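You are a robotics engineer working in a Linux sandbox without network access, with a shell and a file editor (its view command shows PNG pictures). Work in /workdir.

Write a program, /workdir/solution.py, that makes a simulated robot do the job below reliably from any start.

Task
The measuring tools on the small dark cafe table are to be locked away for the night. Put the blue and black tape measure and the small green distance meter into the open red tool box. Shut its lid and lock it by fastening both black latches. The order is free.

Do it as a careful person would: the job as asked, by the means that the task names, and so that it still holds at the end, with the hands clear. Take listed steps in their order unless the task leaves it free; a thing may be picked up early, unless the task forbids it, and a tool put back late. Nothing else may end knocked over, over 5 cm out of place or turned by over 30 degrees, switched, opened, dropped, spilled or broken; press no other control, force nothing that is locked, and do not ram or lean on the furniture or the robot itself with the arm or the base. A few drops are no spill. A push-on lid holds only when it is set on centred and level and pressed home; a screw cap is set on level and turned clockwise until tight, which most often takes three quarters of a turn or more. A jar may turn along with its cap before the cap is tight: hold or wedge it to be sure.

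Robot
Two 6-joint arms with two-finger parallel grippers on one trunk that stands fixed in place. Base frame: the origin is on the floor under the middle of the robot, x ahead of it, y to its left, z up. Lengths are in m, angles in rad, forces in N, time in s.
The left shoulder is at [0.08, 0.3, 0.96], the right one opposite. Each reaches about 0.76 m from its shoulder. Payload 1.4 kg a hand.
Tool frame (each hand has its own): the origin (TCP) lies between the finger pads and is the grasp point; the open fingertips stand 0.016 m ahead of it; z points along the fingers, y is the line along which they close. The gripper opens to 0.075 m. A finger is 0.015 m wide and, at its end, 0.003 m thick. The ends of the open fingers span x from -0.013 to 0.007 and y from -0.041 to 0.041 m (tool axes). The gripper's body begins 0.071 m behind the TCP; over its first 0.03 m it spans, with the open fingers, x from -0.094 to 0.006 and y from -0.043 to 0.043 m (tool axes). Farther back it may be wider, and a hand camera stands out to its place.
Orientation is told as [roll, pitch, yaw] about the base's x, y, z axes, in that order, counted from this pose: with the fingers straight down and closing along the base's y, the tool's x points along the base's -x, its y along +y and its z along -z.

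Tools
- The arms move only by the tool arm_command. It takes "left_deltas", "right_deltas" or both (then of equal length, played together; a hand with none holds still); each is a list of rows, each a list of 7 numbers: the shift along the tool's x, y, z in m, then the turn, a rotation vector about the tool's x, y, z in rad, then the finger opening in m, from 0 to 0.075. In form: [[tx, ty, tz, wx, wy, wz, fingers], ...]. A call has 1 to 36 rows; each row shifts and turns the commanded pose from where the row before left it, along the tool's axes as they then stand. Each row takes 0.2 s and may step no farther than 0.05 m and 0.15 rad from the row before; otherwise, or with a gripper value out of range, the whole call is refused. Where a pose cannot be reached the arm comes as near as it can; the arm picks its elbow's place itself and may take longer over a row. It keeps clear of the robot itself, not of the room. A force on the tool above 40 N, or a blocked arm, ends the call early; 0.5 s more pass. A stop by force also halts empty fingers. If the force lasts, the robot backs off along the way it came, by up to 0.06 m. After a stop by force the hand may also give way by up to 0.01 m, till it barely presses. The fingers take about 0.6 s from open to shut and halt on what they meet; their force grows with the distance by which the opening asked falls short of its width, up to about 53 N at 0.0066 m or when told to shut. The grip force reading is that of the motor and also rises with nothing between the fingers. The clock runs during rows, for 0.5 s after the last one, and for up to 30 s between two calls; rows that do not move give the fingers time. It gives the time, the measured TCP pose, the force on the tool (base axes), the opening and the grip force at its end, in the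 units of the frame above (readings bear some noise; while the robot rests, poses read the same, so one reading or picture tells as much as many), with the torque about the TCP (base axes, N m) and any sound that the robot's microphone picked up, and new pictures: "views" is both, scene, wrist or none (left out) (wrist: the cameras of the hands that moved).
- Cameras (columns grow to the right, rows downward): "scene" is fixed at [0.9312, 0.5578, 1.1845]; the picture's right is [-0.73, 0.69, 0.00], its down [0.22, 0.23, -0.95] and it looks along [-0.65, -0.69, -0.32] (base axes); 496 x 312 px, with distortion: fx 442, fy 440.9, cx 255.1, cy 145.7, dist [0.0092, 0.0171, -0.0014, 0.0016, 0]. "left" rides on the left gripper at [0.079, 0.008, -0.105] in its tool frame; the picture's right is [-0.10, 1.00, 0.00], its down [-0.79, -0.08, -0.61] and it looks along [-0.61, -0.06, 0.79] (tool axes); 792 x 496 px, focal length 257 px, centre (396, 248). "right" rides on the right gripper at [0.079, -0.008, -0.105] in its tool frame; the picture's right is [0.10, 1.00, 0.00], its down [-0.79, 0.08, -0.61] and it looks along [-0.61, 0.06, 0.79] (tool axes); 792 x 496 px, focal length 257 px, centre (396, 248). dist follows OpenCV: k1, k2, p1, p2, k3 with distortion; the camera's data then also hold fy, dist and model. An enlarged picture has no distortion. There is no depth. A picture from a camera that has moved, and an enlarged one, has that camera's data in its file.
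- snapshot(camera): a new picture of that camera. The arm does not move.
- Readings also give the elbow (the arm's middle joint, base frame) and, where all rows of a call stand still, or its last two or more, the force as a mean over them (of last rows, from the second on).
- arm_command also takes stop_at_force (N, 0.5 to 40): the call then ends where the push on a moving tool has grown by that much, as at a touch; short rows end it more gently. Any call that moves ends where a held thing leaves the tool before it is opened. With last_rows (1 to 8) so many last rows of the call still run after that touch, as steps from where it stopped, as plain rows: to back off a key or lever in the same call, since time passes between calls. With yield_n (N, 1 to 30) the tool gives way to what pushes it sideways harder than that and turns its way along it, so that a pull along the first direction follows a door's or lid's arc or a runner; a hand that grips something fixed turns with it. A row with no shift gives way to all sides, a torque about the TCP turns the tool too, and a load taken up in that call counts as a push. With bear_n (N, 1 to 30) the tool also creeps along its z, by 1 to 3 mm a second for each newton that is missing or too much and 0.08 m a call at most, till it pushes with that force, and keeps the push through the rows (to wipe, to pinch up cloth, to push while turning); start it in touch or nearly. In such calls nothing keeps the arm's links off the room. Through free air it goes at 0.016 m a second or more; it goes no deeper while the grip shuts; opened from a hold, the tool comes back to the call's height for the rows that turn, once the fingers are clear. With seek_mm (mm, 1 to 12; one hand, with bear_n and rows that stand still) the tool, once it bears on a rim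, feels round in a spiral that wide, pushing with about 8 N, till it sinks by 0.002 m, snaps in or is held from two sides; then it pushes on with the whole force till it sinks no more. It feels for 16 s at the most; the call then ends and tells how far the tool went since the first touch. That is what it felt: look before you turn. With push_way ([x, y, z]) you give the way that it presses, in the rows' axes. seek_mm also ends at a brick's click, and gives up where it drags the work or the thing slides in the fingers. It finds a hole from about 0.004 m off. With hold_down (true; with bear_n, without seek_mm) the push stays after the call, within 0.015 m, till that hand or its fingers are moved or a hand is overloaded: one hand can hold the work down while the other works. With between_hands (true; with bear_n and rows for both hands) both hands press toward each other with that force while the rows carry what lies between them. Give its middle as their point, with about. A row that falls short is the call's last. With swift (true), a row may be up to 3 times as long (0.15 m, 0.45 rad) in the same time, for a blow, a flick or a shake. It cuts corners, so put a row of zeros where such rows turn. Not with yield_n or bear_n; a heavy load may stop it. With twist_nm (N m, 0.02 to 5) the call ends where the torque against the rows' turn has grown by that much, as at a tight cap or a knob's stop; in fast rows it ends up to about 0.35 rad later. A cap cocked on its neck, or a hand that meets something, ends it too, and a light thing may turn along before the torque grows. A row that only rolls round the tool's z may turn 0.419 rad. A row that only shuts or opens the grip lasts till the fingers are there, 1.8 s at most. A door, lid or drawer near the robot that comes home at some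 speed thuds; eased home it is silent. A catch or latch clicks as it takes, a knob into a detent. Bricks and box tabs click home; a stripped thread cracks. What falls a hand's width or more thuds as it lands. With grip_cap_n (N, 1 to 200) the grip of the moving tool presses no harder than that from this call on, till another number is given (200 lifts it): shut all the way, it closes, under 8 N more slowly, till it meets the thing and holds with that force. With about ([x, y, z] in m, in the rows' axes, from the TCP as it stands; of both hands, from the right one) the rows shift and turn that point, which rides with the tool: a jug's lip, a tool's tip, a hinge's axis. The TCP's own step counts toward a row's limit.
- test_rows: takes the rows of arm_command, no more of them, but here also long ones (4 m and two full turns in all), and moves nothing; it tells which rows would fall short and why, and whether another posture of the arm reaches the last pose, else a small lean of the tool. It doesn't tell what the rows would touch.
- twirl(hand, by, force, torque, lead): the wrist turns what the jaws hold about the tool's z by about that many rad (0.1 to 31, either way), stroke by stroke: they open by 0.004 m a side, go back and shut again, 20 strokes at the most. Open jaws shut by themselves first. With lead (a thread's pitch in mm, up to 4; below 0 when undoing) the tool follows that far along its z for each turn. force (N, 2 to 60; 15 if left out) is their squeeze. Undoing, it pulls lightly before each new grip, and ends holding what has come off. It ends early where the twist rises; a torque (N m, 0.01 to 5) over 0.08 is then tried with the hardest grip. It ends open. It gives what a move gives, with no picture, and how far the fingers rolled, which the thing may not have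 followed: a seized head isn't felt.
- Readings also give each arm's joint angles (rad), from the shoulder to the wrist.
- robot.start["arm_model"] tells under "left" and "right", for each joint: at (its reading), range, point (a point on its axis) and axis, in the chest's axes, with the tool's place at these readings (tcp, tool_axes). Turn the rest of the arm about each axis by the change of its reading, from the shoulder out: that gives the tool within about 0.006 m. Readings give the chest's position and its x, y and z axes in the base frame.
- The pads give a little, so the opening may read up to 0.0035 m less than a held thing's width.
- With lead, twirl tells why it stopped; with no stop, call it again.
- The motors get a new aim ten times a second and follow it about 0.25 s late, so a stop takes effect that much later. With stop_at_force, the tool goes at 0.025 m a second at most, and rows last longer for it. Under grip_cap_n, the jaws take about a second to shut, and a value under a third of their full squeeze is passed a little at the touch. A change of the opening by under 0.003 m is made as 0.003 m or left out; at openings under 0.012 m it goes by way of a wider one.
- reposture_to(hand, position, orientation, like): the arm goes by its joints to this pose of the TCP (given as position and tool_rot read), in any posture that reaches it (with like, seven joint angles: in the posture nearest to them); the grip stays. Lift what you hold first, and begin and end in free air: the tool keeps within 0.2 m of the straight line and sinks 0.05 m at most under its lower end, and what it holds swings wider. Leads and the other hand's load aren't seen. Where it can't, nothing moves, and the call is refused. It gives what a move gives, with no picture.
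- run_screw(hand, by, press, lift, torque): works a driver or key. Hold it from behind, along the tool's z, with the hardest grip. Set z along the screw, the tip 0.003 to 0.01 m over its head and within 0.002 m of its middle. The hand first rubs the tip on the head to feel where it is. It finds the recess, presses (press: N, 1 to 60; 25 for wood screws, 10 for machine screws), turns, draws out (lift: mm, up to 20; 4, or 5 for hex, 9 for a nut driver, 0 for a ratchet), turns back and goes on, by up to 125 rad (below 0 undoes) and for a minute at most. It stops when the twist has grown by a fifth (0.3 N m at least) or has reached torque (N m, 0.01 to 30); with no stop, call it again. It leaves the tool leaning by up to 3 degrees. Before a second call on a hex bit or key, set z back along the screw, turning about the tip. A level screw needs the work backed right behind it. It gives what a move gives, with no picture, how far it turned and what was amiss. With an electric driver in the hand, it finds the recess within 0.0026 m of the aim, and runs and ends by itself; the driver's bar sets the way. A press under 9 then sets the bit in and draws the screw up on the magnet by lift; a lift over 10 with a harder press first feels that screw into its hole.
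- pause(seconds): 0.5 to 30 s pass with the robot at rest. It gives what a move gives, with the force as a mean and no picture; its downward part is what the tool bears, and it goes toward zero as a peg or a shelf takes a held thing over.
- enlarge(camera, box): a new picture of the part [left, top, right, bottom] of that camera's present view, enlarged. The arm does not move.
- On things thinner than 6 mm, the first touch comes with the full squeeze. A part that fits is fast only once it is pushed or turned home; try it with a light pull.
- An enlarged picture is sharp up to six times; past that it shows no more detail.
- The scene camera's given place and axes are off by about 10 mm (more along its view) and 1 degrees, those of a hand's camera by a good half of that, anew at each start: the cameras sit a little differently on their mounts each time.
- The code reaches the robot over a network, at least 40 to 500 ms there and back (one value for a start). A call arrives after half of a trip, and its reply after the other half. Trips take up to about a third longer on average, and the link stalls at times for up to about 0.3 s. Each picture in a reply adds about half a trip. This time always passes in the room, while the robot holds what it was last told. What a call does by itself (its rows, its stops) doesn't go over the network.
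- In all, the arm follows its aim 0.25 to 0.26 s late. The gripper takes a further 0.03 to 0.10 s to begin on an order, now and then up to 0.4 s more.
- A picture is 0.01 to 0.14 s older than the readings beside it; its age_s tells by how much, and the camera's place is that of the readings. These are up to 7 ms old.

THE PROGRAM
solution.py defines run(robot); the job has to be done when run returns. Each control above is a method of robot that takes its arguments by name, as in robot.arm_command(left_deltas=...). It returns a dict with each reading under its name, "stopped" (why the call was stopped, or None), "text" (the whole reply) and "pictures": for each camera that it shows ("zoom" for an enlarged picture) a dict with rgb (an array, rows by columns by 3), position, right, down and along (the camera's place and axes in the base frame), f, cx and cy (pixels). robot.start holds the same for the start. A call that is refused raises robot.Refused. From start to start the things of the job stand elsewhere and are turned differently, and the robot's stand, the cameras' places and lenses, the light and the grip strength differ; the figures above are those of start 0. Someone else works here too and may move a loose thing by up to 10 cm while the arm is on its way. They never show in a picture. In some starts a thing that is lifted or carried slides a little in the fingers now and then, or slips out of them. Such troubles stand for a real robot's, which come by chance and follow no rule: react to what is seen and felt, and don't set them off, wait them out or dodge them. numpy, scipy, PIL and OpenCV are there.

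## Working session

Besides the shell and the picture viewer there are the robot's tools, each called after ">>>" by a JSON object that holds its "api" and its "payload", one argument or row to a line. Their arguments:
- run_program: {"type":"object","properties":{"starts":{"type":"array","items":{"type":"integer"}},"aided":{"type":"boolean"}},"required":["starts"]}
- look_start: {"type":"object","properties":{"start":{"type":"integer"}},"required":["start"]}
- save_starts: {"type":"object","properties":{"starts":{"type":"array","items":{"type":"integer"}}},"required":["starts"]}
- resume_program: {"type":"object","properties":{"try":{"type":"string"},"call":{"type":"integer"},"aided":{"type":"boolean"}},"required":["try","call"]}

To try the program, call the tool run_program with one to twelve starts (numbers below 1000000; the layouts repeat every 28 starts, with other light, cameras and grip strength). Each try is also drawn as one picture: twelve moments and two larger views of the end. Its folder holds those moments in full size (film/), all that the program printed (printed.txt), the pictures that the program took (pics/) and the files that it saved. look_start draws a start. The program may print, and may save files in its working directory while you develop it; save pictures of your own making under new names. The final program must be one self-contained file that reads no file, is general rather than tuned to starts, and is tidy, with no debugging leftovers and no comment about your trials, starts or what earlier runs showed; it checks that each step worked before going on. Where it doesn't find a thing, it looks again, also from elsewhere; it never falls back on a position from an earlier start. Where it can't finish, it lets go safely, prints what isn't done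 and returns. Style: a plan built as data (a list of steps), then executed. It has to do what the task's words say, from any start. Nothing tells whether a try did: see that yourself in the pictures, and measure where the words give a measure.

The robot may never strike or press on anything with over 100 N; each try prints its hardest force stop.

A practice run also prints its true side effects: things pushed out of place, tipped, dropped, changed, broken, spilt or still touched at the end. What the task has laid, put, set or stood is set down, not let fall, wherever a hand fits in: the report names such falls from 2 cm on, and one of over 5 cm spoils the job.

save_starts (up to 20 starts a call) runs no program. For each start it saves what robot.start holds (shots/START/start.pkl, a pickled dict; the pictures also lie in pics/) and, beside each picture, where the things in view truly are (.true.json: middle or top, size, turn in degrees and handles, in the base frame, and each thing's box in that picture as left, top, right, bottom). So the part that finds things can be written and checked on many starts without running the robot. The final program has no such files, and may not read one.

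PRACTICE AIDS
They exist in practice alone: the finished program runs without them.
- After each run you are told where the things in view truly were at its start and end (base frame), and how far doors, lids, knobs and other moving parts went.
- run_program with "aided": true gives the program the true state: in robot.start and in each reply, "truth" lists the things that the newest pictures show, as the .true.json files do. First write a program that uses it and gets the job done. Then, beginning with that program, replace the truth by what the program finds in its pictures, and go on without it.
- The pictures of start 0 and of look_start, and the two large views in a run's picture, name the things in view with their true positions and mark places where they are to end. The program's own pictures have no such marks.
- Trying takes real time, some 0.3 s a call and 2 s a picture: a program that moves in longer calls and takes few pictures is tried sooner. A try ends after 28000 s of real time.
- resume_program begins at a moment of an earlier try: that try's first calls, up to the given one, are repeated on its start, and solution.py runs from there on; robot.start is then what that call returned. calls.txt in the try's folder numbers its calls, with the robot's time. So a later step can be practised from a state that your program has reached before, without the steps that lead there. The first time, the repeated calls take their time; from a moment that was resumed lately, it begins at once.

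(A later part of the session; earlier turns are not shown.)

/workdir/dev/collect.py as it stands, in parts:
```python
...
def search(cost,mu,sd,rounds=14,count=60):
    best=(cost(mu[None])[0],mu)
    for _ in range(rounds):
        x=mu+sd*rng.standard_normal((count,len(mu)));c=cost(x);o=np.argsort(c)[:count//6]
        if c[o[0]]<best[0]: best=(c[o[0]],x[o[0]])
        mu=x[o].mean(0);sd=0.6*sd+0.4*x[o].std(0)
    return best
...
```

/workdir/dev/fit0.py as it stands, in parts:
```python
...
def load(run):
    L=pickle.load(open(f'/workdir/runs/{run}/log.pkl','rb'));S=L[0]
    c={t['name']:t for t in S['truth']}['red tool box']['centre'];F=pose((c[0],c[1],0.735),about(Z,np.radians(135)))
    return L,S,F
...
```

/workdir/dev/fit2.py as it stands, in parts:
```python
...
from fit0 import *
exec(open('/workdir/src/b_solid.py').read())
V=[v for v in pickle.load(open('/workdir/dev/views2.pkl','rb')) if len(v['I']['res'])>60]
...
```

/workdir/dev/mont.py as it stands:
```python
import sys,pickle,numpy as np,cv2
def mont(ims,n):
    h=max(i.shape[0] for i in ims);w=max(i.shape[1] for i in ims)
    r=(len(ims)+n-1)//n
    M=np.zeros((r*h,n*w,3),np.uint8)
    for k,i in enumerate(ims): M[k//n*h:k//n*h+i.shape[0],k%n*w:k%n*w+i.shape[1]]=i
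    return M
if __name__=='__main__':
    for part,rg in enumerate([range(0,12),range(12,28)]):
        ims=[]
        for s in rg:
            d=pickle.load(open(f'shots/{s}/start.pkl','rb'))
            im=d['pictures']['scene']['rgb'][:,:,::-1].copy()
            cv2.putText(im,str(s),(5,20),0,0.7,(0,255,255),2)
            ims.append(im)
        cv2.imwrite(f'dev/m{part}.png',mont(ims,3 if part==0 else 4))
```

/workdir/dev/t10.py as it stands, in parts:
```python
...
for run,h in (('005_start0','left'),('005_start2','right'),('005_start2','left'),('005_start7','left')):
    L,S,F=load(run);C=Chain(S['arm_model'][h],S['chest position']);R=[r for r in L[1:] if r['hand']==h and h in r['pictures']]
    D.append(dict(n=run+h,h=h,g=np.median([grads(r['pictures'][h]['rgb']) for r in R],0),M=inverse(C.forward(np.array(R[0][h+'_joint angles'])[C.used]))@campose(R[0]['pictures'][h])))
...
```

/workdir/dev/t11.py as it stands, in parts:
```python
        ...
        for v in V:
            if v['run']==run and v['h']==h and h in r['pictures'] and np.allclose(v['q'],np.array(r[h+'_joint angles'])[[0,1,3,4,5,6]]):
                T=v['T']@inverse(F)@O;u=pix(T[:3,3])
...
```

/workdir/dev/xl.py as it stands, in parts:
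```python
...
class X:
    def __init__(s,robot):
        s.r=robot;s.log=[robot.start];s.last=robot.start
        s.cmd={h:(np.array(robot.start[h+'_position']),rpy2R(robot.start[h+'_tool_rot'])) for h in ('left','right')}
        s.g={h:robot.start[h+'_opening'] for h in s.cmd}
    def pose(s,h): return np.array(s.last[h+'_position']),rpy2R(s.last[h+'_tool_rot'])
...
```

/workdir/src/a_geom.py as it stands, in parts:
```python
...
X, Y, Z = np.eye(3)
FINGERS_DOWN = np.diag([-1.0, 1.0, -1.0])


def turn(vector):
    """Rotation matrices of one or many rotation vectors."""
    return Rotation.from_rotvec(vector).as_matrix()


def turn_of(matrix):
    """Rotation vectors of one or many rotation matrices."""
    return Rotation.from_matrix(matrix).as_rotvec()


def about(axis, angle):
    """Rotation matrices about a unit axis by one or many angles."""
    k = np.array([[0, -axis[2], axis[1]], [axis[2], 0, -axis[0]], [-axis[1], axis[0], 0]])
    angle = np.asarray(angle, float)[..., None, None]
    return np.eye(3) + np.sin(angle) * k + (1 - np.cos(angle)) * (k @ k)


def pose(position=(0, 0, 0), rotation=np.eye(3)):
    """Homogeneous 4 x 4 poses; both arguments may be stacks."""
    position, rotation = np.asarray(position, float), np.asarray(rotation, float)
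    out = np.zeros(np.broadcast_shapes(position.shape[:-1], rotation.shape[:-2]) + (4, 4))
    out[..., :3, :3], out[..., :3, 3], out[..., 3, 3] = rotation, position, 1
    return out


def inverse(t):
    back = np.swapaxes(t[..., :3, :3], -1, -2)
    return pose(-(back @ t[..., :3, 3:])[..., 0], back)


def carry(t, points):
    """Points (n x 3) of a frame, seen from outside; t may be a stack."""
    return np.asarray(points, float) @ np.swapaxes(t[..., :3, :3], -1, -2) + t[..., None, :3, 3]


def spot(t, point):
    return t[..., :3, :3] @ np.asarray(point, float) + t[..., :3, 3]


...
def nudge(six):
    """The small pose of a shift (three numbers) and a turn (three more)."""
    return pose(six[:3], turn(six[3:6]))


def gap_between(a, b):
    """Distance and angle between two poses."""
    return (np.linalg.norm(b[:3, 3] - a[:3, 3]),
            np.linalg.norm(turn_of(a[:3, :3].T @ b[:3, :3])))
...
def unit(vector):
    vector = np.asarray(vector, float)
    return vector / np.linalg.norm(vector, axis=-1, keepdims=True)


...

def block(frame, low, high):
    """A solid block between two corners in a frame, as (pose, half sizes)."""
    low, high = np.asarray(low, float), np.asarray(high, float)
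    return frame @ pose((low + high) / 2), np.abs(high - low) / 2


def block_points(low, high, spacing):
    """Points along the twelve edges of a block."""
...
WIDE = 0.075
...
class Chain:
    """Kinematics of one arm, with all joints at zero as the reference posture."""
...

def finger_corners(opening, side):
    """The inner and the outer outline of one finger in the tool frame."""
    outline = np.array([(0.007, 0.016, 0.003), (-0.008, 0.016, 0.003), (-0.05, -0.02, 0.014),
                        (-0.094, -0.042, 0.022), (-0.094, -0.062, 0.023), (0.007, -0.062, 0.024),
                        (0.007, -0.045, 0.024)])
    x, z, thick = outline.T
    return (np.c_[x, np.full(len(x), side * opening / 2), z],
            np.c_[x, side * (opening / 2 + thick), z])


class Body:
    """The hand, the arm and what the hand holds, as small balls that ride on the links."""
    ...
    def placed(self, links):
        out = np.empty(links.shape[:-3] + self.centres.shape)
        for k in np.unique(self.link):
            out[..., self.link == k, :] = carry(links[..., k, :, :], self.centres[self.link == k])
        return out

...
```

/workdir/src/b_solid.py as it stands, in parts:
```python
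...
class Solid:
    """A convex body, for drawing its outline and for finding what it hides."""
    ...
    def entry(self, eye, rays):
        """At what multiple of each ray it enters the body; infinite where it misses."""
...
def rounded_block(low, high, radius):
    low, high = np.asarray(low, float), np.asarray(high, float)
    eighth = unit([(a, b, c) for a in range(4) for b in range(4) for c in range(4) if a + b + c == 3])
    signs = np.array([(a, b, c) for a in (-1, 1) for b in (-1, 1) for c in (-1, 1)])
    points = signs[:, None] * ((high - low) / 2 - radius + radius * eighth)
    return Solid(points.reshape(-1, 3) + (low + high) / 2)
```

View /workdir/dev/m.png

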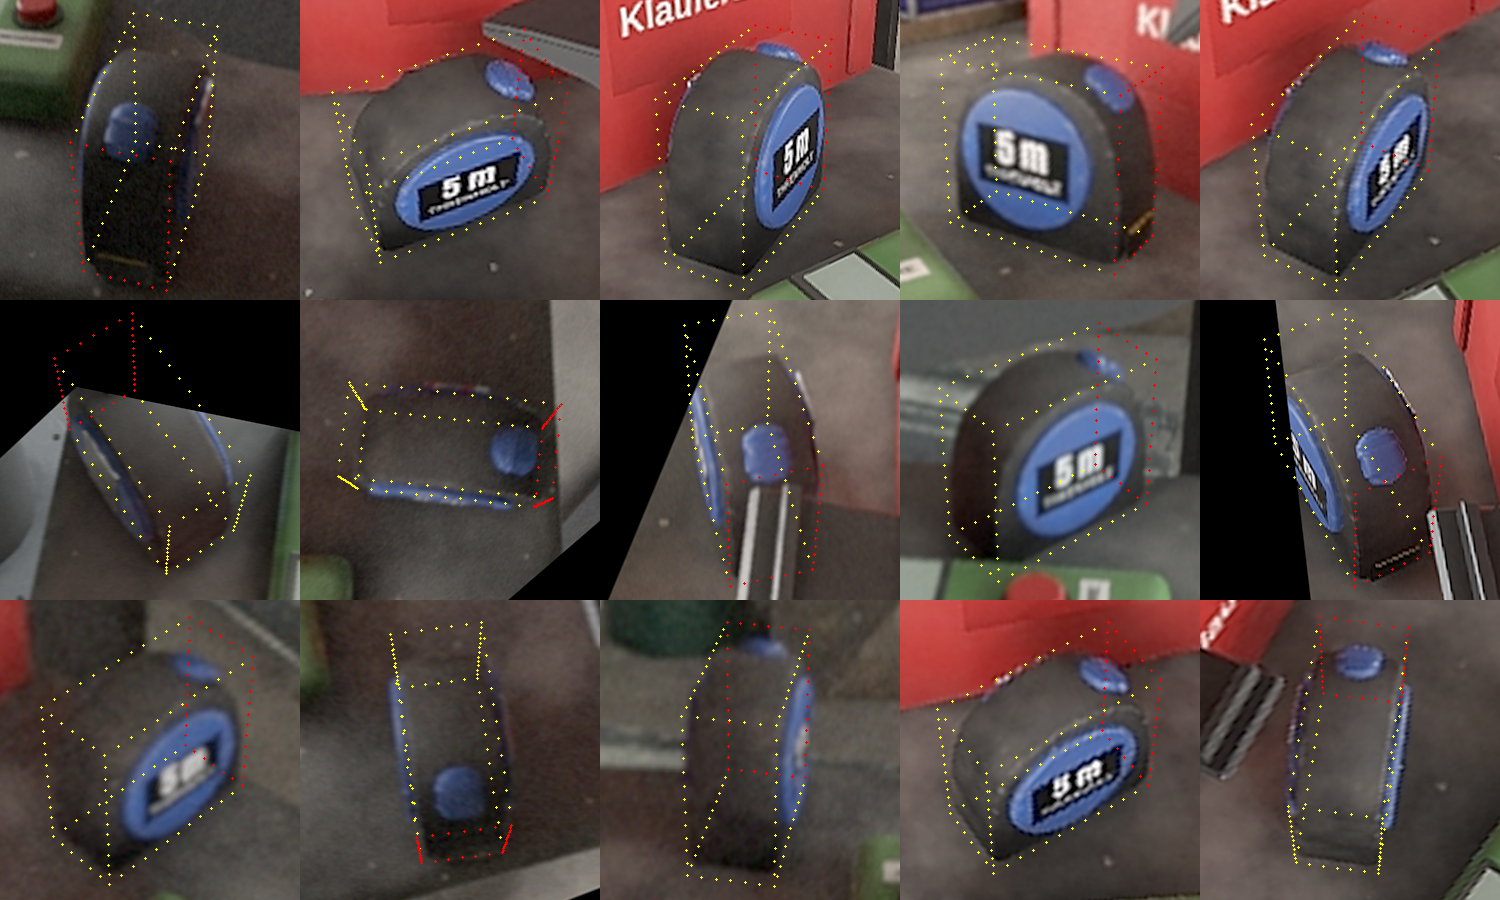

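```bash
cd /workdir; python3 - <<'E'
import re
s=open('src/a_geom.py').read()
s=s.replace('''    """The small pose of a shift (three numbers) and a turn (three more)."""
    return pose(six[:3], turn(six[3:6]))
''','''    """The small pose of a shift (three numbers) and a turn (three more)."""
    return pose(six[..., :3], turn(six[..., 3:6]))


def six_of(t):
    return np.concatenate([t[..., :3, 3], turn_of(t[..., :3, :3])], -1)
''')
s=s.replace('''def block(frame, low, high):''','''def search(cost, mean, spread, rounds=14, count=60):
    """The least cost, and where it is, by sampling ever closer round the best samples."""
    mean, spread = np.array(mean, float), np.array(spread, float)
    best = (cost(mean[None])[0], mean)
    for _ in range(rounds):
        samples = mean + spread * DICE.standard_normal((count, len(mean)))
        samples[0] = best[1]
        costs = cost(samples)
        good = np.argsort(costs)[:count // 6]
        best = (costs[good[0]], samples[good[0]])
        mean, spread = samples[good].mean(0), 0.55 * spread + 0.45 * samples[good].std(0)
    return best


def block(frame, low, high):''')
s=s.replace("FINGERS_DOWN = np.diag([-1.0, 1.0, -1.0])\n","FINGERS_DOWN = np.diag([-1.0, 1.0, -1.0])\nDICE = np.random.default_rng(0)\n")
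s=s.replace('''def finger_corners(opening, side):''','''class TrueChain:
    """An arm as it really stands: its shoulder is off, and so is each joint's reading."""

    def __init__(self, chain, errors):
        self.chain, self.offsets = chain, errors[..., 6:12]
        self.base = pose(chain.points[0]) @ nudge(errors[..., :6]) @ pose(-chain.points[0])
        self.tool, self.points, self.wrist = chain.tool, chain.points, chain.wrist
        self.room, self.slack = chain.room, chain.slack

    def links(self, q):
        return self.base @ self.chain.links(q + self.offsets)

    def forward(self, q):
        return self.base @ self.chain.forward(q + self.offsets)

    def solve(self, t):
        return self.chain.solve(inverse(self.base) @ t) - self.offsets


def finger_corners(opening, side):''')
open('src/a_geom.py','w').write(s)
s=open('src/b_solid.py').read()
s+='''

def plain_block(low, high):
    return Solid(block_points(low, high, 1.0))


def wheel(radius, near, far, centre=(0, 0)):
    """Points on a cylinder whose axis runs along y."""
    angles = np.linspace(0, 2 * np.pi, 24, endpoint=False)
    return np.array([(centre[0] + radius * np.cos(a), y, centre[1] + radius * np.sin(a))
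                     for a in angles for y in (near, far)])


# The box's frame lies in the middle of its foot; x points out of its front, z up.
BOX_HALF, BOX_HEIGHT, WALL, LID_THICK = 0.12, 0.15, 0.006, 0.049
HINGE = np.array([-BOX_HALF, 0, 0.151])
LATCH_OPEN, LATCH_LENGTH = 1.4, 0.045
BOX_BODY = Solid([(sx * a, sy * b, z) for sx in (-1, 1) for sy in (-1, 1) for z in (0, BOX_HEIGHT)
                  for a, b in ((BOX_HALF, BOX_HALF - 0.005), (BOX_HALF - 0.005, BOX_HALF))])
LID_SPAN = (0, -BOX_HALF, 0.001), (2 * BOX_HALF, BOX_HALF, LID_THICK)
LID_BODY = rounded_block(*LID_SPAN, 0.008)
LATCH_SPAN = (-0.006, -0.017, -0.004), (0.007, 0.017, LATCH_LENGTH)
LATCH_BODY = plain_block(*LATCH_SPAN)


def lid_frame(angle):
    """The lid in the box's frame: x runs from the hinge to its free edge, z out of its top."""
    return pose(HINGE, about(Y, -np.asarray(angle)))


def latch_frame(side, angle):
    """A latch in the box's frame: z runs from its pivot to its tip, x away from the box."""
    return pose((0.125, side * 0.072, 0.128), about(Y, angle))


def wall_spans(thickness):
    inner, outer = BOX_HALF - WALL, BOX_HALF - WALL + thickness
    return ([((s * inner, -outer, 0), (s * outer, outer, BOX_HEIGHT)) for s in (-1, 1)]
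            + [((-outer, s * inner, 0), (outer, s * outer, BOX_HEIGHT)) for s in (-1, 1)])


class Thing:
    """A thing to be packed: its shape, where its colour shows, and where it is known to be.

    Its frame lies in its middle, with x along its length and z up as it stands. Each patch is
    (solid, coloured or not, outward direction, distance of its plane from the middle).
    """

    def __init__(self, name, colour, half, body, coloured, patches, rests):
        self.name, self.colour, self.half = name, colour, np.array(half)
        self.body, self.coloured, self.patches, self.rests = body, coloured, patches, rests
        self.pose = None

    def resting(self, floor, rest, x, y, heading):
        """Its poses when it lies on a level floor on one of its sides."""
        height = floor + np.abs(rest[2]) @ self.half
        return pose(np.stack(np.broadcast_arrays(x, y, height), -1), about(Z, heading) @ rest)

    def layers(self, eye):
        """Its solids from back to front as seen from the eye, and whether each is coloured."""
        behind = [patch[:2] for patch in self.patches if eye @ patch[2] <= patch[3]]
        before = [patch[:2] for patch in self.patches if eye @ patch[2] > patch[3]]
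        return behind + [(self.body, self.coloured)] + before


def tape_measure(D):
    foot = [(x, y, -0.0335) for x in (-0.034, 0.034) for y in (-0.014, 0.014)]
    case = Solid(np.vstack([wheel(D['r1'], -D['w1'], D['w1'], (0, D['cz'])), wheel(D['r2'], -0.016, 0.016, (0, D['cz'])), foot]))
    patches = []
    for s in (-1, 1):
        patches.append((Solid(wheel(D['rd'], s * 0.016, s * D['wd'], (D['dx'], D['dz']))), True, s * Y, D['pl']))
        patches.append((plain_block((-D['lx'], s * 0.017, D['dz'] - D['lz']), (D['lx'], s * D['wd'], D['dz'] + D['lz'])), False, s * Y, 0.018))
    shoulder = pose((D['bx'], 0, D['bz']), about(Y, D['ba']))
    h = np.array([D['bl'], D['bw'], D['bh']])
    button = Solid(carry(shoulder, rounded_block((-1, -1, -1), (1, 1, 1), 0.9).corners * h))
    patches.append((button, True, shoulder[:3, 2], D['bp']))
    return Thing('tape measure', 'blue', (0.036, 0.0175, 0.0335), case, False, patches,
                 [np.eye(3), about(X, np.pi / 2), about(X, -np.pi / 2)])


def distance_meter(D):
    half = np.array([0.0575, 0.025, 0.014])
    patches = [(plain_block((D[k + '0'], -D[k + 'w'], 0.0139), (D[k + '1'], D[k + 'w'], D[k + 'h'])), False, Z, 0.014) for k in 'dlk']
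    return Thing('distance meter', 'green', half, rounded_block(-half, half, D['r']), True, patches,
                 [np.eye(3), about(X, np.pi), about(X, np.pi / 2), about(X, -np.pi / 2)])
'''
open('src/b_solid.py','w').write(s)
E
cat > src/c_sight.py <<'E'


# ---------------------------------------------------------------- pictures

HANDS = ('left', 'right')
NEAR = 0.01


def colour_maps(rgb):
    """How surely each pixel is red, green or blue (0 to 1), and its plain redness."""
    r, g, b = cv2.GaussianBlur(rgb.astype(np.float32), (0, 0), 0.7).transpose(2, 0, 1)
    red = (r - np.maximum(g, b) - 1.5 * np.maximum(g - b, 0)) / (r + 25)
    green = (g - np.maximum(r, b)) / (g + 25)
    blue = (b - np.maximum(r, g)) / (b + 25)
    return {'red': np.clip((red - 0.17) / 0.15, 0, 1), 'green': np.clip((green - 0.04) / 0.1, 0, 1),
            'blue': np.clip((blue - 0.07) / 0.14, 0, 1), 'redness': r - (g + b) / 2}


def sample(image, pixels):
    pixels = pixels.astype(np.float32)
    return cv2.remap(image, pixels[..., 0], pixels[..., 1], cv2.INTER_LINEAR,
                     borderMode=cv2.BORDER_REPLICATE)


class Lens:
    """A pinhole camera with a picture of a given size; points are in its own frame."""

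    def __init__(self, focal, centre, shape):
        self.focal, self.centre, self.shape = focal, np.array(centre, float), tuple(shape)
        self.matrix = np.array([[focal, 0, centre[0]], [0, focal, centre[1]], [0, 0, 1]])

    def smaller(self, factor):
        return Lens(self.focal / factor, (self.centre + 0.5) / factor - 0.5,
                    [size // factor for size in self.shape])

    def pixels(self, points):
        return points[..., :2] / np.maximum(points[..., 2:], NEAR) * self.focal + self.centre

    def rays(self, pixels):
        flat = (np.asarray(pixels, float) - self.centre) / self.focal
        return np.concatenate([flat, np.ones(flat.shape[:-1] + (1,))], -1)

    def holds(self, pixels, border=0):
        return ((pixels >= border) & (pixels <= np.array(self.shape[::-1]) - 1 - border)).all(-1)

    def canvas(self):
        return np.zeros(self.shape, np.uint8)

    def paint(self, canvas, solid, frame, value=1):
        points = carry(frame, solid.corners)
        if points[:, 2].min() < NEAR:
            a, b = carry(frame, solid.ends[:, 0]), carry(frame, solid.ends[:, 1])
            cut = (a[:, 2] < NEAR) != (b[:, 2] < NEAR)
            a, b = a[cut], b[cut]
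            points = np.vstack([points[points[:, 2] >= NEAR],
                                a + (b - a) * ((NEAR - a[:, 2]) / (b[:, 2] - a[:, 2]))[:, None]])
        if len(points) > 2:
            outline = cv2.convexHull((self.pixels(points) * 16).astype(np.int32))
            cv2.fillConvexPoly(canvas, outline, int(value), shift=4)

    def paint_balls(self, canvas, centres, radii):
        for centre, radius in zip(centres, radii):
            if centre[2] > radius:
                size = self.focal * radius * np.linalg.norm(centre) / centre[2] ** 2
                cv2.circle(canvas, tuple(int(v) for v in self.pixels(centre)), int(size) + 1, 1, -1)


class Picture:
    """One picture, free of distortion, with the arms' readings that go with it."""

    def __init__(self, camera, data, joints, openings):
        self.camera, self.joints, self.openings = camera, joints, openings
        self.rgb = np.ascontiguousarray(data['rgb'])
        self.lens = Lens(data['f'], (data['cx'] - 0.5, data['cy'] - 0.5), self.rgb.shape[:2])
        if data.get('dist') is not None:
            bent = self.lens.matrix.copy()
            bent[1, 1] = data.get('fy', data['f'])
            self.rgb = cv2.undistort(self.rgb, bent, np.array(data['dist']), None, self.lens.matrix)
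        axes = Rotation.from_matrix(np.c_[data['right'], data['down'], data['along']]).as_matrix()
        self.told = pose(data['position'], axes)
        self.maps = colour_maps(self.rgb)
        self.eye = None

    def red_edges(self, pixels, outward, reach):
        """How far along each outward direction the red ends, and whether it does."""
        steps = np.arange(-reach - 5, reach + 5.1, 0.5)
        line = pixels[:, None] + outward[:, None] * steps[:, None]
        drop = ndimage.correlate1d(sample(self.maps['red'], line), np.r_[[1] * 8, 0, [-1] * 8] / 8, 1,
                                   mode='nearest') * (np.abs(steps) <= reach)
        rows, best = np.arange(len(pixels)), np.argmax(drop - 0.3 * np.abs(steps) / reach, 1)
        round_it = (best[:, None] + np.arange(-7, 6)).clip(1, len(steps) - 2)
        redness = sample(self.maps['redness'], line)
        fall = np.maximum(redness[rows[:, None], round_it - 1] - redness[rows[:, None], round_it + 1], 0)
        fall = np.maximum(fall - 0.4 * fall.max(1, keepdims=True), 0) + 1e-6
        return (fall * steps[round_it]).sum(1) / fall.sum(1), drop[rows, best] > 0.6

    def contrast(self):
        level = np.log(cv2.GaussianBlur(self.rgb.astype(np.float32), (0, 0), 0.8) + 20)
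        return np.sqrt((cv2.Sobel(level, -1, 1, 0) ** 2 + cv2.Sobel(level, -1, 0, 1) ** 2).sum(2))


# A finger's outline as its hand's camera sees it: x, thickness and z in the tool frame.
FINGER_OUTLINE = np.array([
    (11.7, 19.6, -58.9), (8.1, 21.8, -50.8), (6.4, 17.5, -35.5), (7.1, 10.9, -22.0),
    (6.4, 7.0, -10.5), (5.0, 4.5, 9.6), (7.0, 1.0, 14.5), (3.5, -0.3, 14.9), (-5.9, 0.1, 15.6),
    (-20.6, 0.2, -2.0), (-41.0, 1.3, -26.6)]) / 1000


def mount_error(pictures, mount):
    """How a hand's camera sits off its told mount, from its own open fingers; None if unclear."""
    lens, contrast = pictures[0].lens, np.median([p.contrast() for p in pictures], 0)
    x, thick, z = FINGER_OUTLINE.T
    corners = np.array([np.c_[x, side * (WIDE / 2 + thick), z] for side in (-1, 1)])
    runs = np.diff(corners, axis=1)
    points = np.concatenate([corners[:, :-1] + t * runs for t in (0.17, 0.5, 0.83)]).reshape(-1, 3)
    runs = np.concatenate([runs] * 3).reshape(-1, 3)
    shifts = np.mgrid[-14:15, -14:15, -14:15:2].reshape(3, -1).T / 1000
    soft = cv2.GaussianBlur(np.minimum(contrast, 0.8), (0, 0), 1.0)
    fit = sample(soft, lens.pixels(carry(inverse(mount), points) - shifts[:, None])).mean(1)
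    error = np.r_[shifts[np.argmax(fit - 160 * (shifts ** 2).sum(1))], 0, 0, 0]
    usual = np.repeat([0.017, 0.027], 3)

    def seen(six, where=points):
        return lens.pixels(carry(inverse(mount @ nudge(six)), where))

    for reach in (4, 2.5):
        pixels = seen(error)
        across = unit(seen(error, points + 0.01 * runs) - pixels)[:, ::-1] * (1, -1)
        steps = np.arange(-reach, reach + 0.1, 0.25)
        line = sample(contrast, pixels[:, None] + across[:, None] * steps[:, None])
        best = np.argmax(np.minimum(line, 1.5) * (1 - 0.3 * np.abs(steps) / reach) + 0.01 * line, 1)
        found = (line[np.arange(len(best)), best] > 0.25) & (np.abs(steps[best]) < reach)
        edges = pixels + across * steps[best][:, None]
        result = least_squares(
            lambda z: np.r_[((seen(z * usual) - edges) * across).sum(1) * found / 0.7, z],
            error / usual, loss='cauchy')
        error = result.x * usual
    return error if (found & (np.abs(result.fun[:-6]) < 1.5)).mean() > 0.6 else None


# ---------------------------------------------------------------- what is known of the scene

BOX, LID, SCENE, PLAY = slice(0, 4), 4, slice(5, 11), slice(11, 17)
ARM = {'left': slice(17, 29), 'right': slice(29, 41)}
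MOUNT = {'left': slice(41, 47), 'right': slice(47, 53)}


class World:
    """A Kalman filter over the box, its lid and the errors of both arms and all three cameras.

    The red box is the landmark: each picture of its outline corrects all of these together.
    """

    def __init__(self, start):
        self.chains = {h: Chain(start['arm_model'][h], np.array(start['chest position'])) for h in HANDS}
        self.state, doubt = np.zeros(53), np.zeros(53)
        doubt[BOX], doubt[LID] = (0.04, 0.04, 0.03, 0.15), 0.1
        doubt[SCENE] = (0.008, 0.008, 0.014, 0.014, 0.014, 0.014)
        for hand in HANDS:
            doubt[ARM[hand]] = (0.012, 0.012, 0.012, 0.012, 0.012, 0.004,
                                0.02, 0.02, 0.02, 0.05, 0.025, 0.025)
            doubt[MOUNT[hand]] = (0.005, 0.005, 0.005, 0.007, 0.007, 0.007)
        self.spread = np.diag(doubt ** 2)
        self.latches = {-1: LATCH_OPEN, 1: LATCH_OPEN}
        self.things = [tape_measure(TAPE), distance_meter(METER)]
        self.portraits = {hand: [] for hand in HANDS}

    def box(self, state=None):
        state = self.state if state is None else state
        return pose(state[..., :3], about(Z, state[..., 3]))

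    @property
    def lid(self):
        return self.state[LID]

    def arm(self, hand, state=None):
        state = self.state if state is None else state
        return TrueChain(self.chains[hand], state[..., ARM[hand]])

    def pictures(self, reply):
        joints = {h: np.array(reply[h + '_joint angles'])[self.chains[h].used] for h in HANDS}
        openings = {h: reply[h + '_opening'] for h in HANDS}
        return [Picture(camera, data, joints, openings) for camera, data in reply['pictures'].items()]

    def told_mount(self, picture):
        return inverse(self.chains[picture.camera].forward(picture.joints[picture.camera])) @ picture.told

    def mount(self, picture, state):
        return self.told_mount(picture) @ nudge(state[..., MOUNT[picture.camera]])

    def eye(self, picture, state):
        """Where the picture's camera truly was."""
        if picture.camera not in HANDS:
            return picture.told @ nudge(state[..., SCENE])
        tool = self.arm(picture.camera, state).forward(picture.joints[picture.camera])
        return tool @ nudge(state[..., PLAY]) @ self.mount(picture, state)

    def robot_mask(self, picture, lens, eye, depth=np.inf):
        """The pixels that the robot covers nearer than depth, for a lens at the picture's eye."""
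        mask, back = lens.canvas(), inverse(eye)
        for hand in HANDS:
            arm, q, opening = self.arm(hand), picture.joints[hand], picture.openings[hand]
            body = Body(arm, opening)
            centres = carry(back, body.placed(arm.links(q)))
            shown = np.linalg.norm(centres, axis=1) < depth
            if hand == picture.camera:
                shown &= body.link < 5
                margin = 0.002 + 1.2 * math.sqrt(np.diag(self.spread)[MOUNT[hand]][:3].max())
                tool = back @ picture.eye @ inverse(self.mount(picture, self.state))
                parts = [np.vstack(finger_corners(opening, side)) for side in (-1, 1)]
                parts.append(block_points((-0.094, -0.062, -0.085), (0.008, 0.062, -0.056), 1.0))
                for part in parts:
                    grown = part[:, None] + margin * np.vstack([np.eye(3), -np.eye(3)])
                    lens.paint(mask, Solid(grown.reshape(-1, 3)), tool)
            lens.paint_balls(mask, centres[shown], body.radii[shown] + 0.014)
        return mask

    def red_parts(self, state):
        return [(BOX_BODY, np.eye(4)), (LID_BODY, lid_frame(state[LID]))]

    def red_fit(self, picture, mask, factor):
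        """A cost for states: minus the pixels of red, less those of other colours, in the box."""
        lens = picture.lens.smaller(factor)
        worth = (1 - 2 * picture.maps['red']) * (mask == 0)
        worth = cv2.resize(worth, lens.shape[::-1], interpolation=cv2.INTER_AREA)

        def cost(states):
            costs = []
            for state, seen in zip(states, inverse(self.eye(picture, states)) @ self.box(states)):
                canvas = lens.canvas()
                for solid, frame in self.red_parts(state):
                    lens.paint(canvas, solid, seen @ frame)
                costs.append(cv2.sumElems(worth * canvas)[0])
            return np.array(costs)
        return cost

    def find_box(self, picture):
        """Find the open box anywhere in a picture, and tell whether its outline fitted."""
        picture.eye = self.eye(picture, self.state)
        fit = self.red_fit(picture, self.robot_mask(picture, picture.lens, picture.eye), 3)
        patches = cv2.morphologyEx((picture.maps['red'] > 0.5).astype(np.uint8), cv2.MORPH_CLOSE,
                                   np.ones((7, 7), np.uint8))
        _, _, sizes, middles = cv2.connectedComponentsWithStats(patches)

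        def states(samples):
            return np.c_[samples, np.tile(self.state[LID + 1:], (len(samples), 1))]

        def cost(samples):
            return fit(states(samples)) + 2000 * (samples[:, LID] - 1.4) ** 2

        found = []
        for k in 1 + np.argsort(-sizes[1:, 4])[:2]:
            distance = picture.lens.focal * math.sqrt(0.1 / sizes[k, 4])
            foot = spot(picture.eye, picture.lens.rays(middles[k]) * distance) - 0.17 * Z
            if distance < 2.0:
                found += [search(cost, np.r_[foot, heading, 1.4], (0.06, 0.06, 0.04, 0.3, 0.05), 10, 48)
                          for heading in np.arange(8) * np.pi / 4]
        found = [search(cost, guess, (0.02, 0.02, 0.015, 0.08, 0.04), 12)
                 for _, guess in sorted(found, key=lambda f: f[0])[:3]]
        for _, guess in sorted(found, key=lambda f: f[0]):
            self.state[:LID + 1] = guess
            if self.fit_outline(picture, self.spread):
                return True
        return False

    def outline_marks(self, picture, mask, state):
        """Points of the box's outline that the picture can show: on which part, where, which way."""
        seen = inverse(self.eye(picture, state)) @ self.box(state)
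        parts = self.red_parts(state)
        others = [(LATCH_BODY, latch_frame(*latch)) for latch in self.latches.items()]
        others += [(thing.body, inverse(self.box(state)) @ thing.pose) for thing in self.things
                   if thing.pose is not None and not self.is_packed(thing)]
        marks = []
        for k, (solid, frame) in enumerate(parts):
            points, outward = solid.outline(inverse(seen @ frame)[:3, 3], 0.008)
            ahead = carry(seen @ frame, points)
            pixels = picture.lens.pixels(ahead)
            shown = (ahead[:, 2] > 0.03) & picture.lens.holds(pixels, 5)
            shown[shown] = mask[tuple(pixels[shown, ::-1].astype(int).T)] == 0
            for other, other_frame in [parts[1 - k]] + others:
                eye = inverse(seen @ other_frame)[:3, 3]
                for step in (0.006, -0.003):
                    rays = carry(inverse(other_frame) @ frame, points + step * outward) - eye
                    shown &= np.isinf(other.entry(eye, rays))
            across = unit((outward @ (seen @ frame)[:3, :3].T)[:, :2])
            marks.append((np.full(shown.sum(), k), points[shown], across[shown]))
        return [np.concatenate(column) for column in zip(*marks)]

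    def mark_pixels(self, picture, states, part, points):
        seen = inverse(self.eye(picture, states)) @ self.box(states)
        on_lid = carry(seen @ lid_frame(states[:, LID]), points)
        return picture.lens.pixels(np.where(part[:, None] == 1, on_lid, carry(seen, points)))

    def fit_outline(self, picture, spread):
        """Correct the state by the box's outline in a picture, if that agrees with it."""
        picture.eye = self.eye(picture, self.state)
        mask = self.robot_mask(picture, picture.lens, picture.eye)
        spread = spread + np.diag(np.r_[np.zeros(PLAY.start), np.repeat([0.0015, 0.004], 3) ** 2,
                                        np.zeros(len(self.state) - PLAY.stop)])
        steps = np.vstack([np.zeros(len(self.state)), 1e-6 * np.eye(len(self.state))])
        state = self.state + self.rough_step(picture, mask, spread, steps)
        for reach in (14, 8, 5, 3, 3):
            part, points, across = self.outline_marks(picture, mask, state)
            if len(part) < 25:
                return None
            pixels = self.mark_pixels(picture, state + steps, part, points)
            slopes = ((pixels[1:] - pixels[0]) * across).sum(2).T / 1e-6
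            misses, found = picture.red_edges(pixels[0], across, reach)
            misses, left = misses + slopes @ (state - self.state), np.zeros(len(part))
            for _ in range(5):
                weights = found / (1 + (left / max(0.6, reach / 5)) ** 2) / max(1.0, reach / 4) ** 2
                after = np.linalg.solve(np.eye(len(state)) + spread @ (slopes.T * weights) @ slopes, spread)
                step = after @ slopes.T @ (weights * misses)
                left = misses - slopes @ step
            state = self.state + step
        agreeing = (found & (np.abs(left) < 1.2)).mean()
        surprise = step @ np.linalg.solve(spread + 1e-12 * np.eye(len(step)), step)
        picture.note = (len(part), agreeing, surprise)
        if agreeing < 0.5 or surprise > 40:
            return False
        picture.eye = self.eye(picture, state)
        state[PLAY], after[PLAY], after[:, PLAY] = 0, 0, 0
        self.state, self.spread = state, (after + after.T) / 2
        return True

    def rough_step(self, picture, mask, spread, steps):
        """The change of the state that best covers the red, where the doubt is wide."""
        states = self.state + steps
        seen = inverse(self.eye(picture, states)) @ self.box(states)
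        slopes = np.c_[six_of(inverse(seen[0]) @ seen[1:]), states[1:, LID] - self.lid].T / 1e-6
        doubt = slopes @ spread @ slopes.T
        if np.diag(doubt)[3:].max() < 0.012 ** 2 and np.diag(doubt)[:3].max() < 0.005 ** 2:
            return np.zeros(len(self.state))
        gain = spread @ slopes.T @ np.linalg.solve(doubt, np.linalg.cholesky(doubt))
        fit = self.red_fit(picture, mask, 4)
        return gain @ search(lambda z: fit(self.state + z @ gain.T) + 3 * (z ** 2).sum(1),
                             np.zeros(7), np.full(7, 1.3), 16)[1]

    def learn(self, picture):
        """Take in a picture; where the box isn't as expected, allow that it was moved."""
        hand = picture.camera
        if hand in HANDS and picture.openings[hand] > WIDE - 0.001 and len(self.portraits[hand]) < 4:
            self.portraits[hand].append(picture)
            if len(self.portraits[hand]) in (1, 4):
                self.learn_mount(hand)
        fitted = self.fit_outline(picture, self.spread)
        if fitted is False:
            spread = self.spread.copy()
            spread[:LID + 1, :LID + 1] += np.diag([0.04, 0.04, 0, 0.2, 0.3]) ** 2
            fitted = self.fit_outline(picture, spread)
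        return bool(fitted)

    def learn_mount(self, hand):
        pictures, where = self.portraits[hand], MOUNT[hand]
        error = mount_error(pictures, self.told_mount(pictures[0]))
        if error is not None:
            noise = np.repeat([0.0015, 0.008], 3) * (2 if len(pictures) == 1 else 1)
            gain = self.spread[:, where] @ np.linalg.inv(self.spread[where, where] + np.diag(noise ** 2))
            self.state = self.state + gain @ (error - self.state[where])
            self.spread = self.spread - gain @ self.spread[where]

    def is_packed(self, thing):
        x, y, z = spot(inverse(self.box()), thing.pose[:3, 3])
        return max(abs(x), abs(y)) < BOX_HALF and z < BOX_HEIGHT - 0.04
E
cat > dev/lib.py <<'E'
import sys,pickle,time,json,glob
sys.path.insert(0,'/workdir/dev')
for _f in sorted(glob.glob('/workdir/src/[a-y]_*.py')): exec(compile(open(_f).read(),_f,'exec'))
from mont import mont
np.set_printoptions(precision=2,suppress=True,linewidth=190)
TAPE=dict(r1=.035,w1=.012,r2=.031,cz=-.001,rd=.0245,wd=.018,dx=0,dz=0,pl=.012,lx=.017,lz=.009,bx=.021,bz=.027,ba=.65,bl=.009,bw=.008,bh=.003,bp=.015)
METER=dict(r=.007,d0=-.045,d1=-.02,dw=.018,dh=.0141,l0=.022,l1=.035,lw=.018,lh=.0141,k0=.008,k1=.022,kw=.007,kh=.022)
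def start(s): return pickle.load(open(f'/workdir/shots/{s}/start.pkl','rb'))
def truth(s): return {t['name']:t for c in ('scene','left','right') for t in json.load(open(f'/workdir/shots/{s}/pics/000_{c}.true.json'))['things']}
def true_poses(T):
    out={}
    if 'red tool box' in T: c=T['red tool box']['centre'];out['box']=pose((c[0],c[1],.735),about(Z,np.radians(T['red tool box']['yaw']-90)))
    if 'tape measure' in T: out['tape measure']=pose(T['tape measure']['centre'],about(Z,np.radians(T['tape measure']['yaw'])))
    if 'laser distance meter' in T: out['distance meter']=pose(T['laser distance meter']['centre'],about(Z,np.radians(T['laser distance meter']['yaw']+90)))
    return out
def overlay(W,p,sc=1):
    im=p.rgb[:,:,::-1].copy();m=W.robot_mask(p,p.lens,p.eye);im[m>0]=im[m>0]//2+50
    T=inverse(p.eye)@W.box();part,pts,_=W.outline_marks(p,m,W.state)
    for k,q in zip(part,pts): cv2.circle(im,tuple(p.lens.pixels(spot(T@(lid_frame(W.lid) if k else np.eye(4)),q)).round().astype(int)),1,(0,255,255),-1)
    for t in W.things:
        if t.pose is not None:
            for q in carry(inverse(p.eye)@t.pose,block_points(-t.half,t.half,.008)):
                if q[2]>.02: cv2.circle(im,tuple(p.lens.pixels(q).round().astype(int)),1,(255,0,255),-1)
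    return cv2.resize(im,None,fx=sc,fy=sc,interpolation=cv2.INTER_AREA)
E
cat > dev/u1.py <<'E'
from lib import *
ims=[]
for s in range(28):
    S=start(s);W=World(S);P={p.camera:p for p in W.pictures(S)};t0=time.time();F=true_poses(truth(s))['box']
    ok=W.find_box(P['scene']);e=six_of(inverse(F)@W.box());line=f"{s} {ok} {e[:3]*1000} {np.degrees(e[5]):.1f} lid {np.degrees(W.lid):.1f} {np.array(getattr(P['scene'],'note',0))} {time.time()-t0:.1f}s"
    for h in HANDS:
        ok=W.learn(P[h]);line+=f" | {h[0]} {ok} {np.array(getattr(P[h],'note',0))}"
    e=six_of(inverse(F)@W.box());print(line,e[:3]*1000,'%.1f'%np.degrees(e[5]),'%.1fs'%(time.time()-t0))
    pickle.dump((W,P),open(f'/tmp/w{s}.pkl','wb'))
E
cd dev; python3 u1.py
```

```text
0 True [8.07 4.53 1.61] -0.4 lid 77.7 [177.     0.86   1.25] 0.4s | l False 0 | r True [36.    1.    2.56] [-0.57 -1.75  3.25] 0.2 0.6s
1 True [11.27  1.05 -9.1 ] -0.2 lid 77.9 [181.     0.8    1.35] 0.6s | l True [54.    1.    5.22] | r True [34.    1.    1.01] [12.03  1.88 -6.62] -0.5 0.9s
2 True [ 11.33  26.75 -10.33] 1.9 lid 79.6 [173.     0.67   7.09] 0.4s | l True [35.    0.69  3.15] | r False 0 [11.25 17.41 -7.98] 1.4 0.6s
3 True [-10.07  -3.3   -3.63] 1.1 lid 78.3 [105.     0.93   0.52] 0.4s | l False 0 | r True [52.    0.94  7.06] [ 0.61  2.91 -1.35] 0.2 0.6s
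4 True [-3.72 -2.57  7.24] 1.4 lid 77.9 [153.     0.97   0.6 ] 0.4s | l False 0 | r True [36.    1.    0.97] [1.01 2.28 4.05] 1.2 0.6s
5 True [-15.29   1.14   2.34] 0.6 lid 77.6 [191.     0.74   2.68] 0.4s | l False 0 | r True [76.    0.92  1.85] [-8.71 -3.24  2.17] 0.1 0.6s
6 True [ 2.65  9.2  13.3 ] -0.2 lid 78.9 [105.     0.93   1.39] 0.4s | l False 0 | r False 0 [ 2.65  9.2  13.3 ] -0.2 0.6s
7 True [ -4.7    4.48 -18.66] 0.1 lid 78.8 [137.     0.85   1.62] 0.4s | l False 0 | r False 0 [ -4.7    4.48 -18.66] 0.1 0.6s
8 True [-22.36  12.83  29.69] 13.9 lid 79.9 [193.     0.61  16.77] 0.4s | l False 0 | r False 0 [-22.36  12.83  29.69] 13.9 0.6s
9 True [-0.59 -0.69 -4.16] 0.2 lid 78.0 [180.     0.9    2.35] 0.4s | l True [32.    1.    0.71] | r True [36.    1.    1.79] [ 2.02  4.21 -4.8 ] 0.1 0.6s
10 True [-11.71  -8.29  10.69] 0.6 lid 77.8 [182.     0.88   0.59] 0.4s | l True [49.    1.    0.88] | r False 0 [-7.84 -5.56  8.39] 0.3 0.6s
11 True [-8.78  6.29  9.57] 0.0 lid 78.8 [125.     0.93   0.97] 0.4s | l False 0 | r False 0 [-8.78  6.29  9.57] 0.0 0.6s
12 True [10.02  7.49  9.4 ] 0.4 lid 77.5 [192.     0.83   0.47] 0.4s | l True [59.    1.    4.26] | r True [41.    1.    2.22] [7.29 3.15 5.03] 0.3 0.7s
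13 True [-15.81  -3.65  -3.69] 0.1 lid 78.0 [166.     0.85   2.11] 0.4s | l True [37.    0.7   1.11] | r True [68.   1.   5.1] [-4.49  3.95 -2.82] -0.5 0.6s
14 True [-93.73 -26.22 -78.62] -2.5 lid 78.0 [174.     0.5    3.27] 0.4s | l False 0 | r True [59.    1.   34.75] [-58.95 -11.83 -46.4 ] -3.2 0.6s
15 True [ 20.92  18.04 -23.18] -1.1 lid 78.9 [169.     0.77   1.56] 0.4s | l False 0 | r True [43.    1.    4.29] [ 10.56  15.42 -17.14] -0.5 0.6s
16 True [ 0.42  8.64 -2.79] 0.4 lid 78.2 [183.     0.79   1.41] 0.6s | l False 0 | r True [31.   1.   0.2] [-1.73  6.44 -1.36] 0.4 0.8s
17 True [ -2.86   1.4  -11.37] 0.6 lid 78.8 [99.    0.91  1.53] 0.4s | l False 0 | r False 0 [ -2.86   1.4  -11.37] 0.6 0.6s
18 True [  8.95 -12.1    5.52] 0.1 lid 78.5 [151.     0.93   0.8 ] 0.4s | l True [32.    0.75  3.45] | r False 0 [  6.94 -24.1    2.78] 0.7 0.6s
19 True [-8.59 -2.02 -5.77] 1.3 lid 78.0 [181.     0.82   0.69] 0.4s | l True [37.    1.    1.11] | r False 0 [-6.35 -1.04 -5.08] 1.0 0.6s
20 True [-13.63  -5.23 -29.52] 1.1 lid 81.3 [153.     0.73   2.64] 0.4s | l False 0 | r True [28.    1.    1.87] [ -9.23  -7.68 -25.69] 1.0 0.6s
21 True [ 0.61  1.76 -5.15] -0.0 lid 79.0 [125.     0.94   1.2 ] 0.4s | l True [50.    1.    1.51] | r True [37.    1.    1.68] [-0.79  1.97 -4.45] -0.1 0.7s
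22 True [ -1.96  34.35 -14.24] 1.0 lid 77.9 [188.     0.88   3.43] 0.4s | l False 0 | r True [67.    0.94  8.65] [-6.21 11.65 -5.  ] 1.1 0.6s
23 True [-3.74 12.33 18.49] 2.3 lid 78.5 [176.     0.8    0.94] 0.6s | l False 0 | r False 0 [-3.74 12.33 18.49] 2.3 0.8s
24 True [-8.62 12.5  -0.85] -0.4 lid 78.6 [95.    1.    0.31] 0.4s | l False 0 | r True [33.    0.97  1.49] [-6.82 12.42  1.46] -0.7 0.6s
25 True [18.07 28.88 18.11] 6.5 lid 75.2 [154.     0.75  27.29] 0.4s | l False 0 | r True [70.    1.    7.63] [29.29 17.5  13.71] 5.9 0.6s
26 True [ 4.7   6.78 -3.63] -0.6 lid 77.6 [190.     0.8    0.37] 0.4s | l False 0 | r False 0 [ 4.7   6.78 -3.63] -0.6 0.6s
27 True [ 6.71 -5.1   7.46] 0.0 lid 77.9 [190.     0.87   1.75] 0.4s | l False 0 | r True [71.    0.92  1.59] [ 5.9  -5.52  5.63] -0.0 0.6s
```

```bash
cd /workdir/dev; cat > u2.py <<'E'
from lib import *
ims=[]
for s in map(int,sys.argv[1:]):
    W,P=pickle.load(open(f'/tmp/w{s}.pkl','rb'));p=P['scene'];ims.append(overlay(W,p));ims.append(np.repeat((p.maps['red']*255).astype(np.uint8)[...,None],3,2))
cv2.imwrite('m.png',mont(ims,4))
E
python3 u2.py 8 14 25 20 2 23
```

```text
(no output)
```

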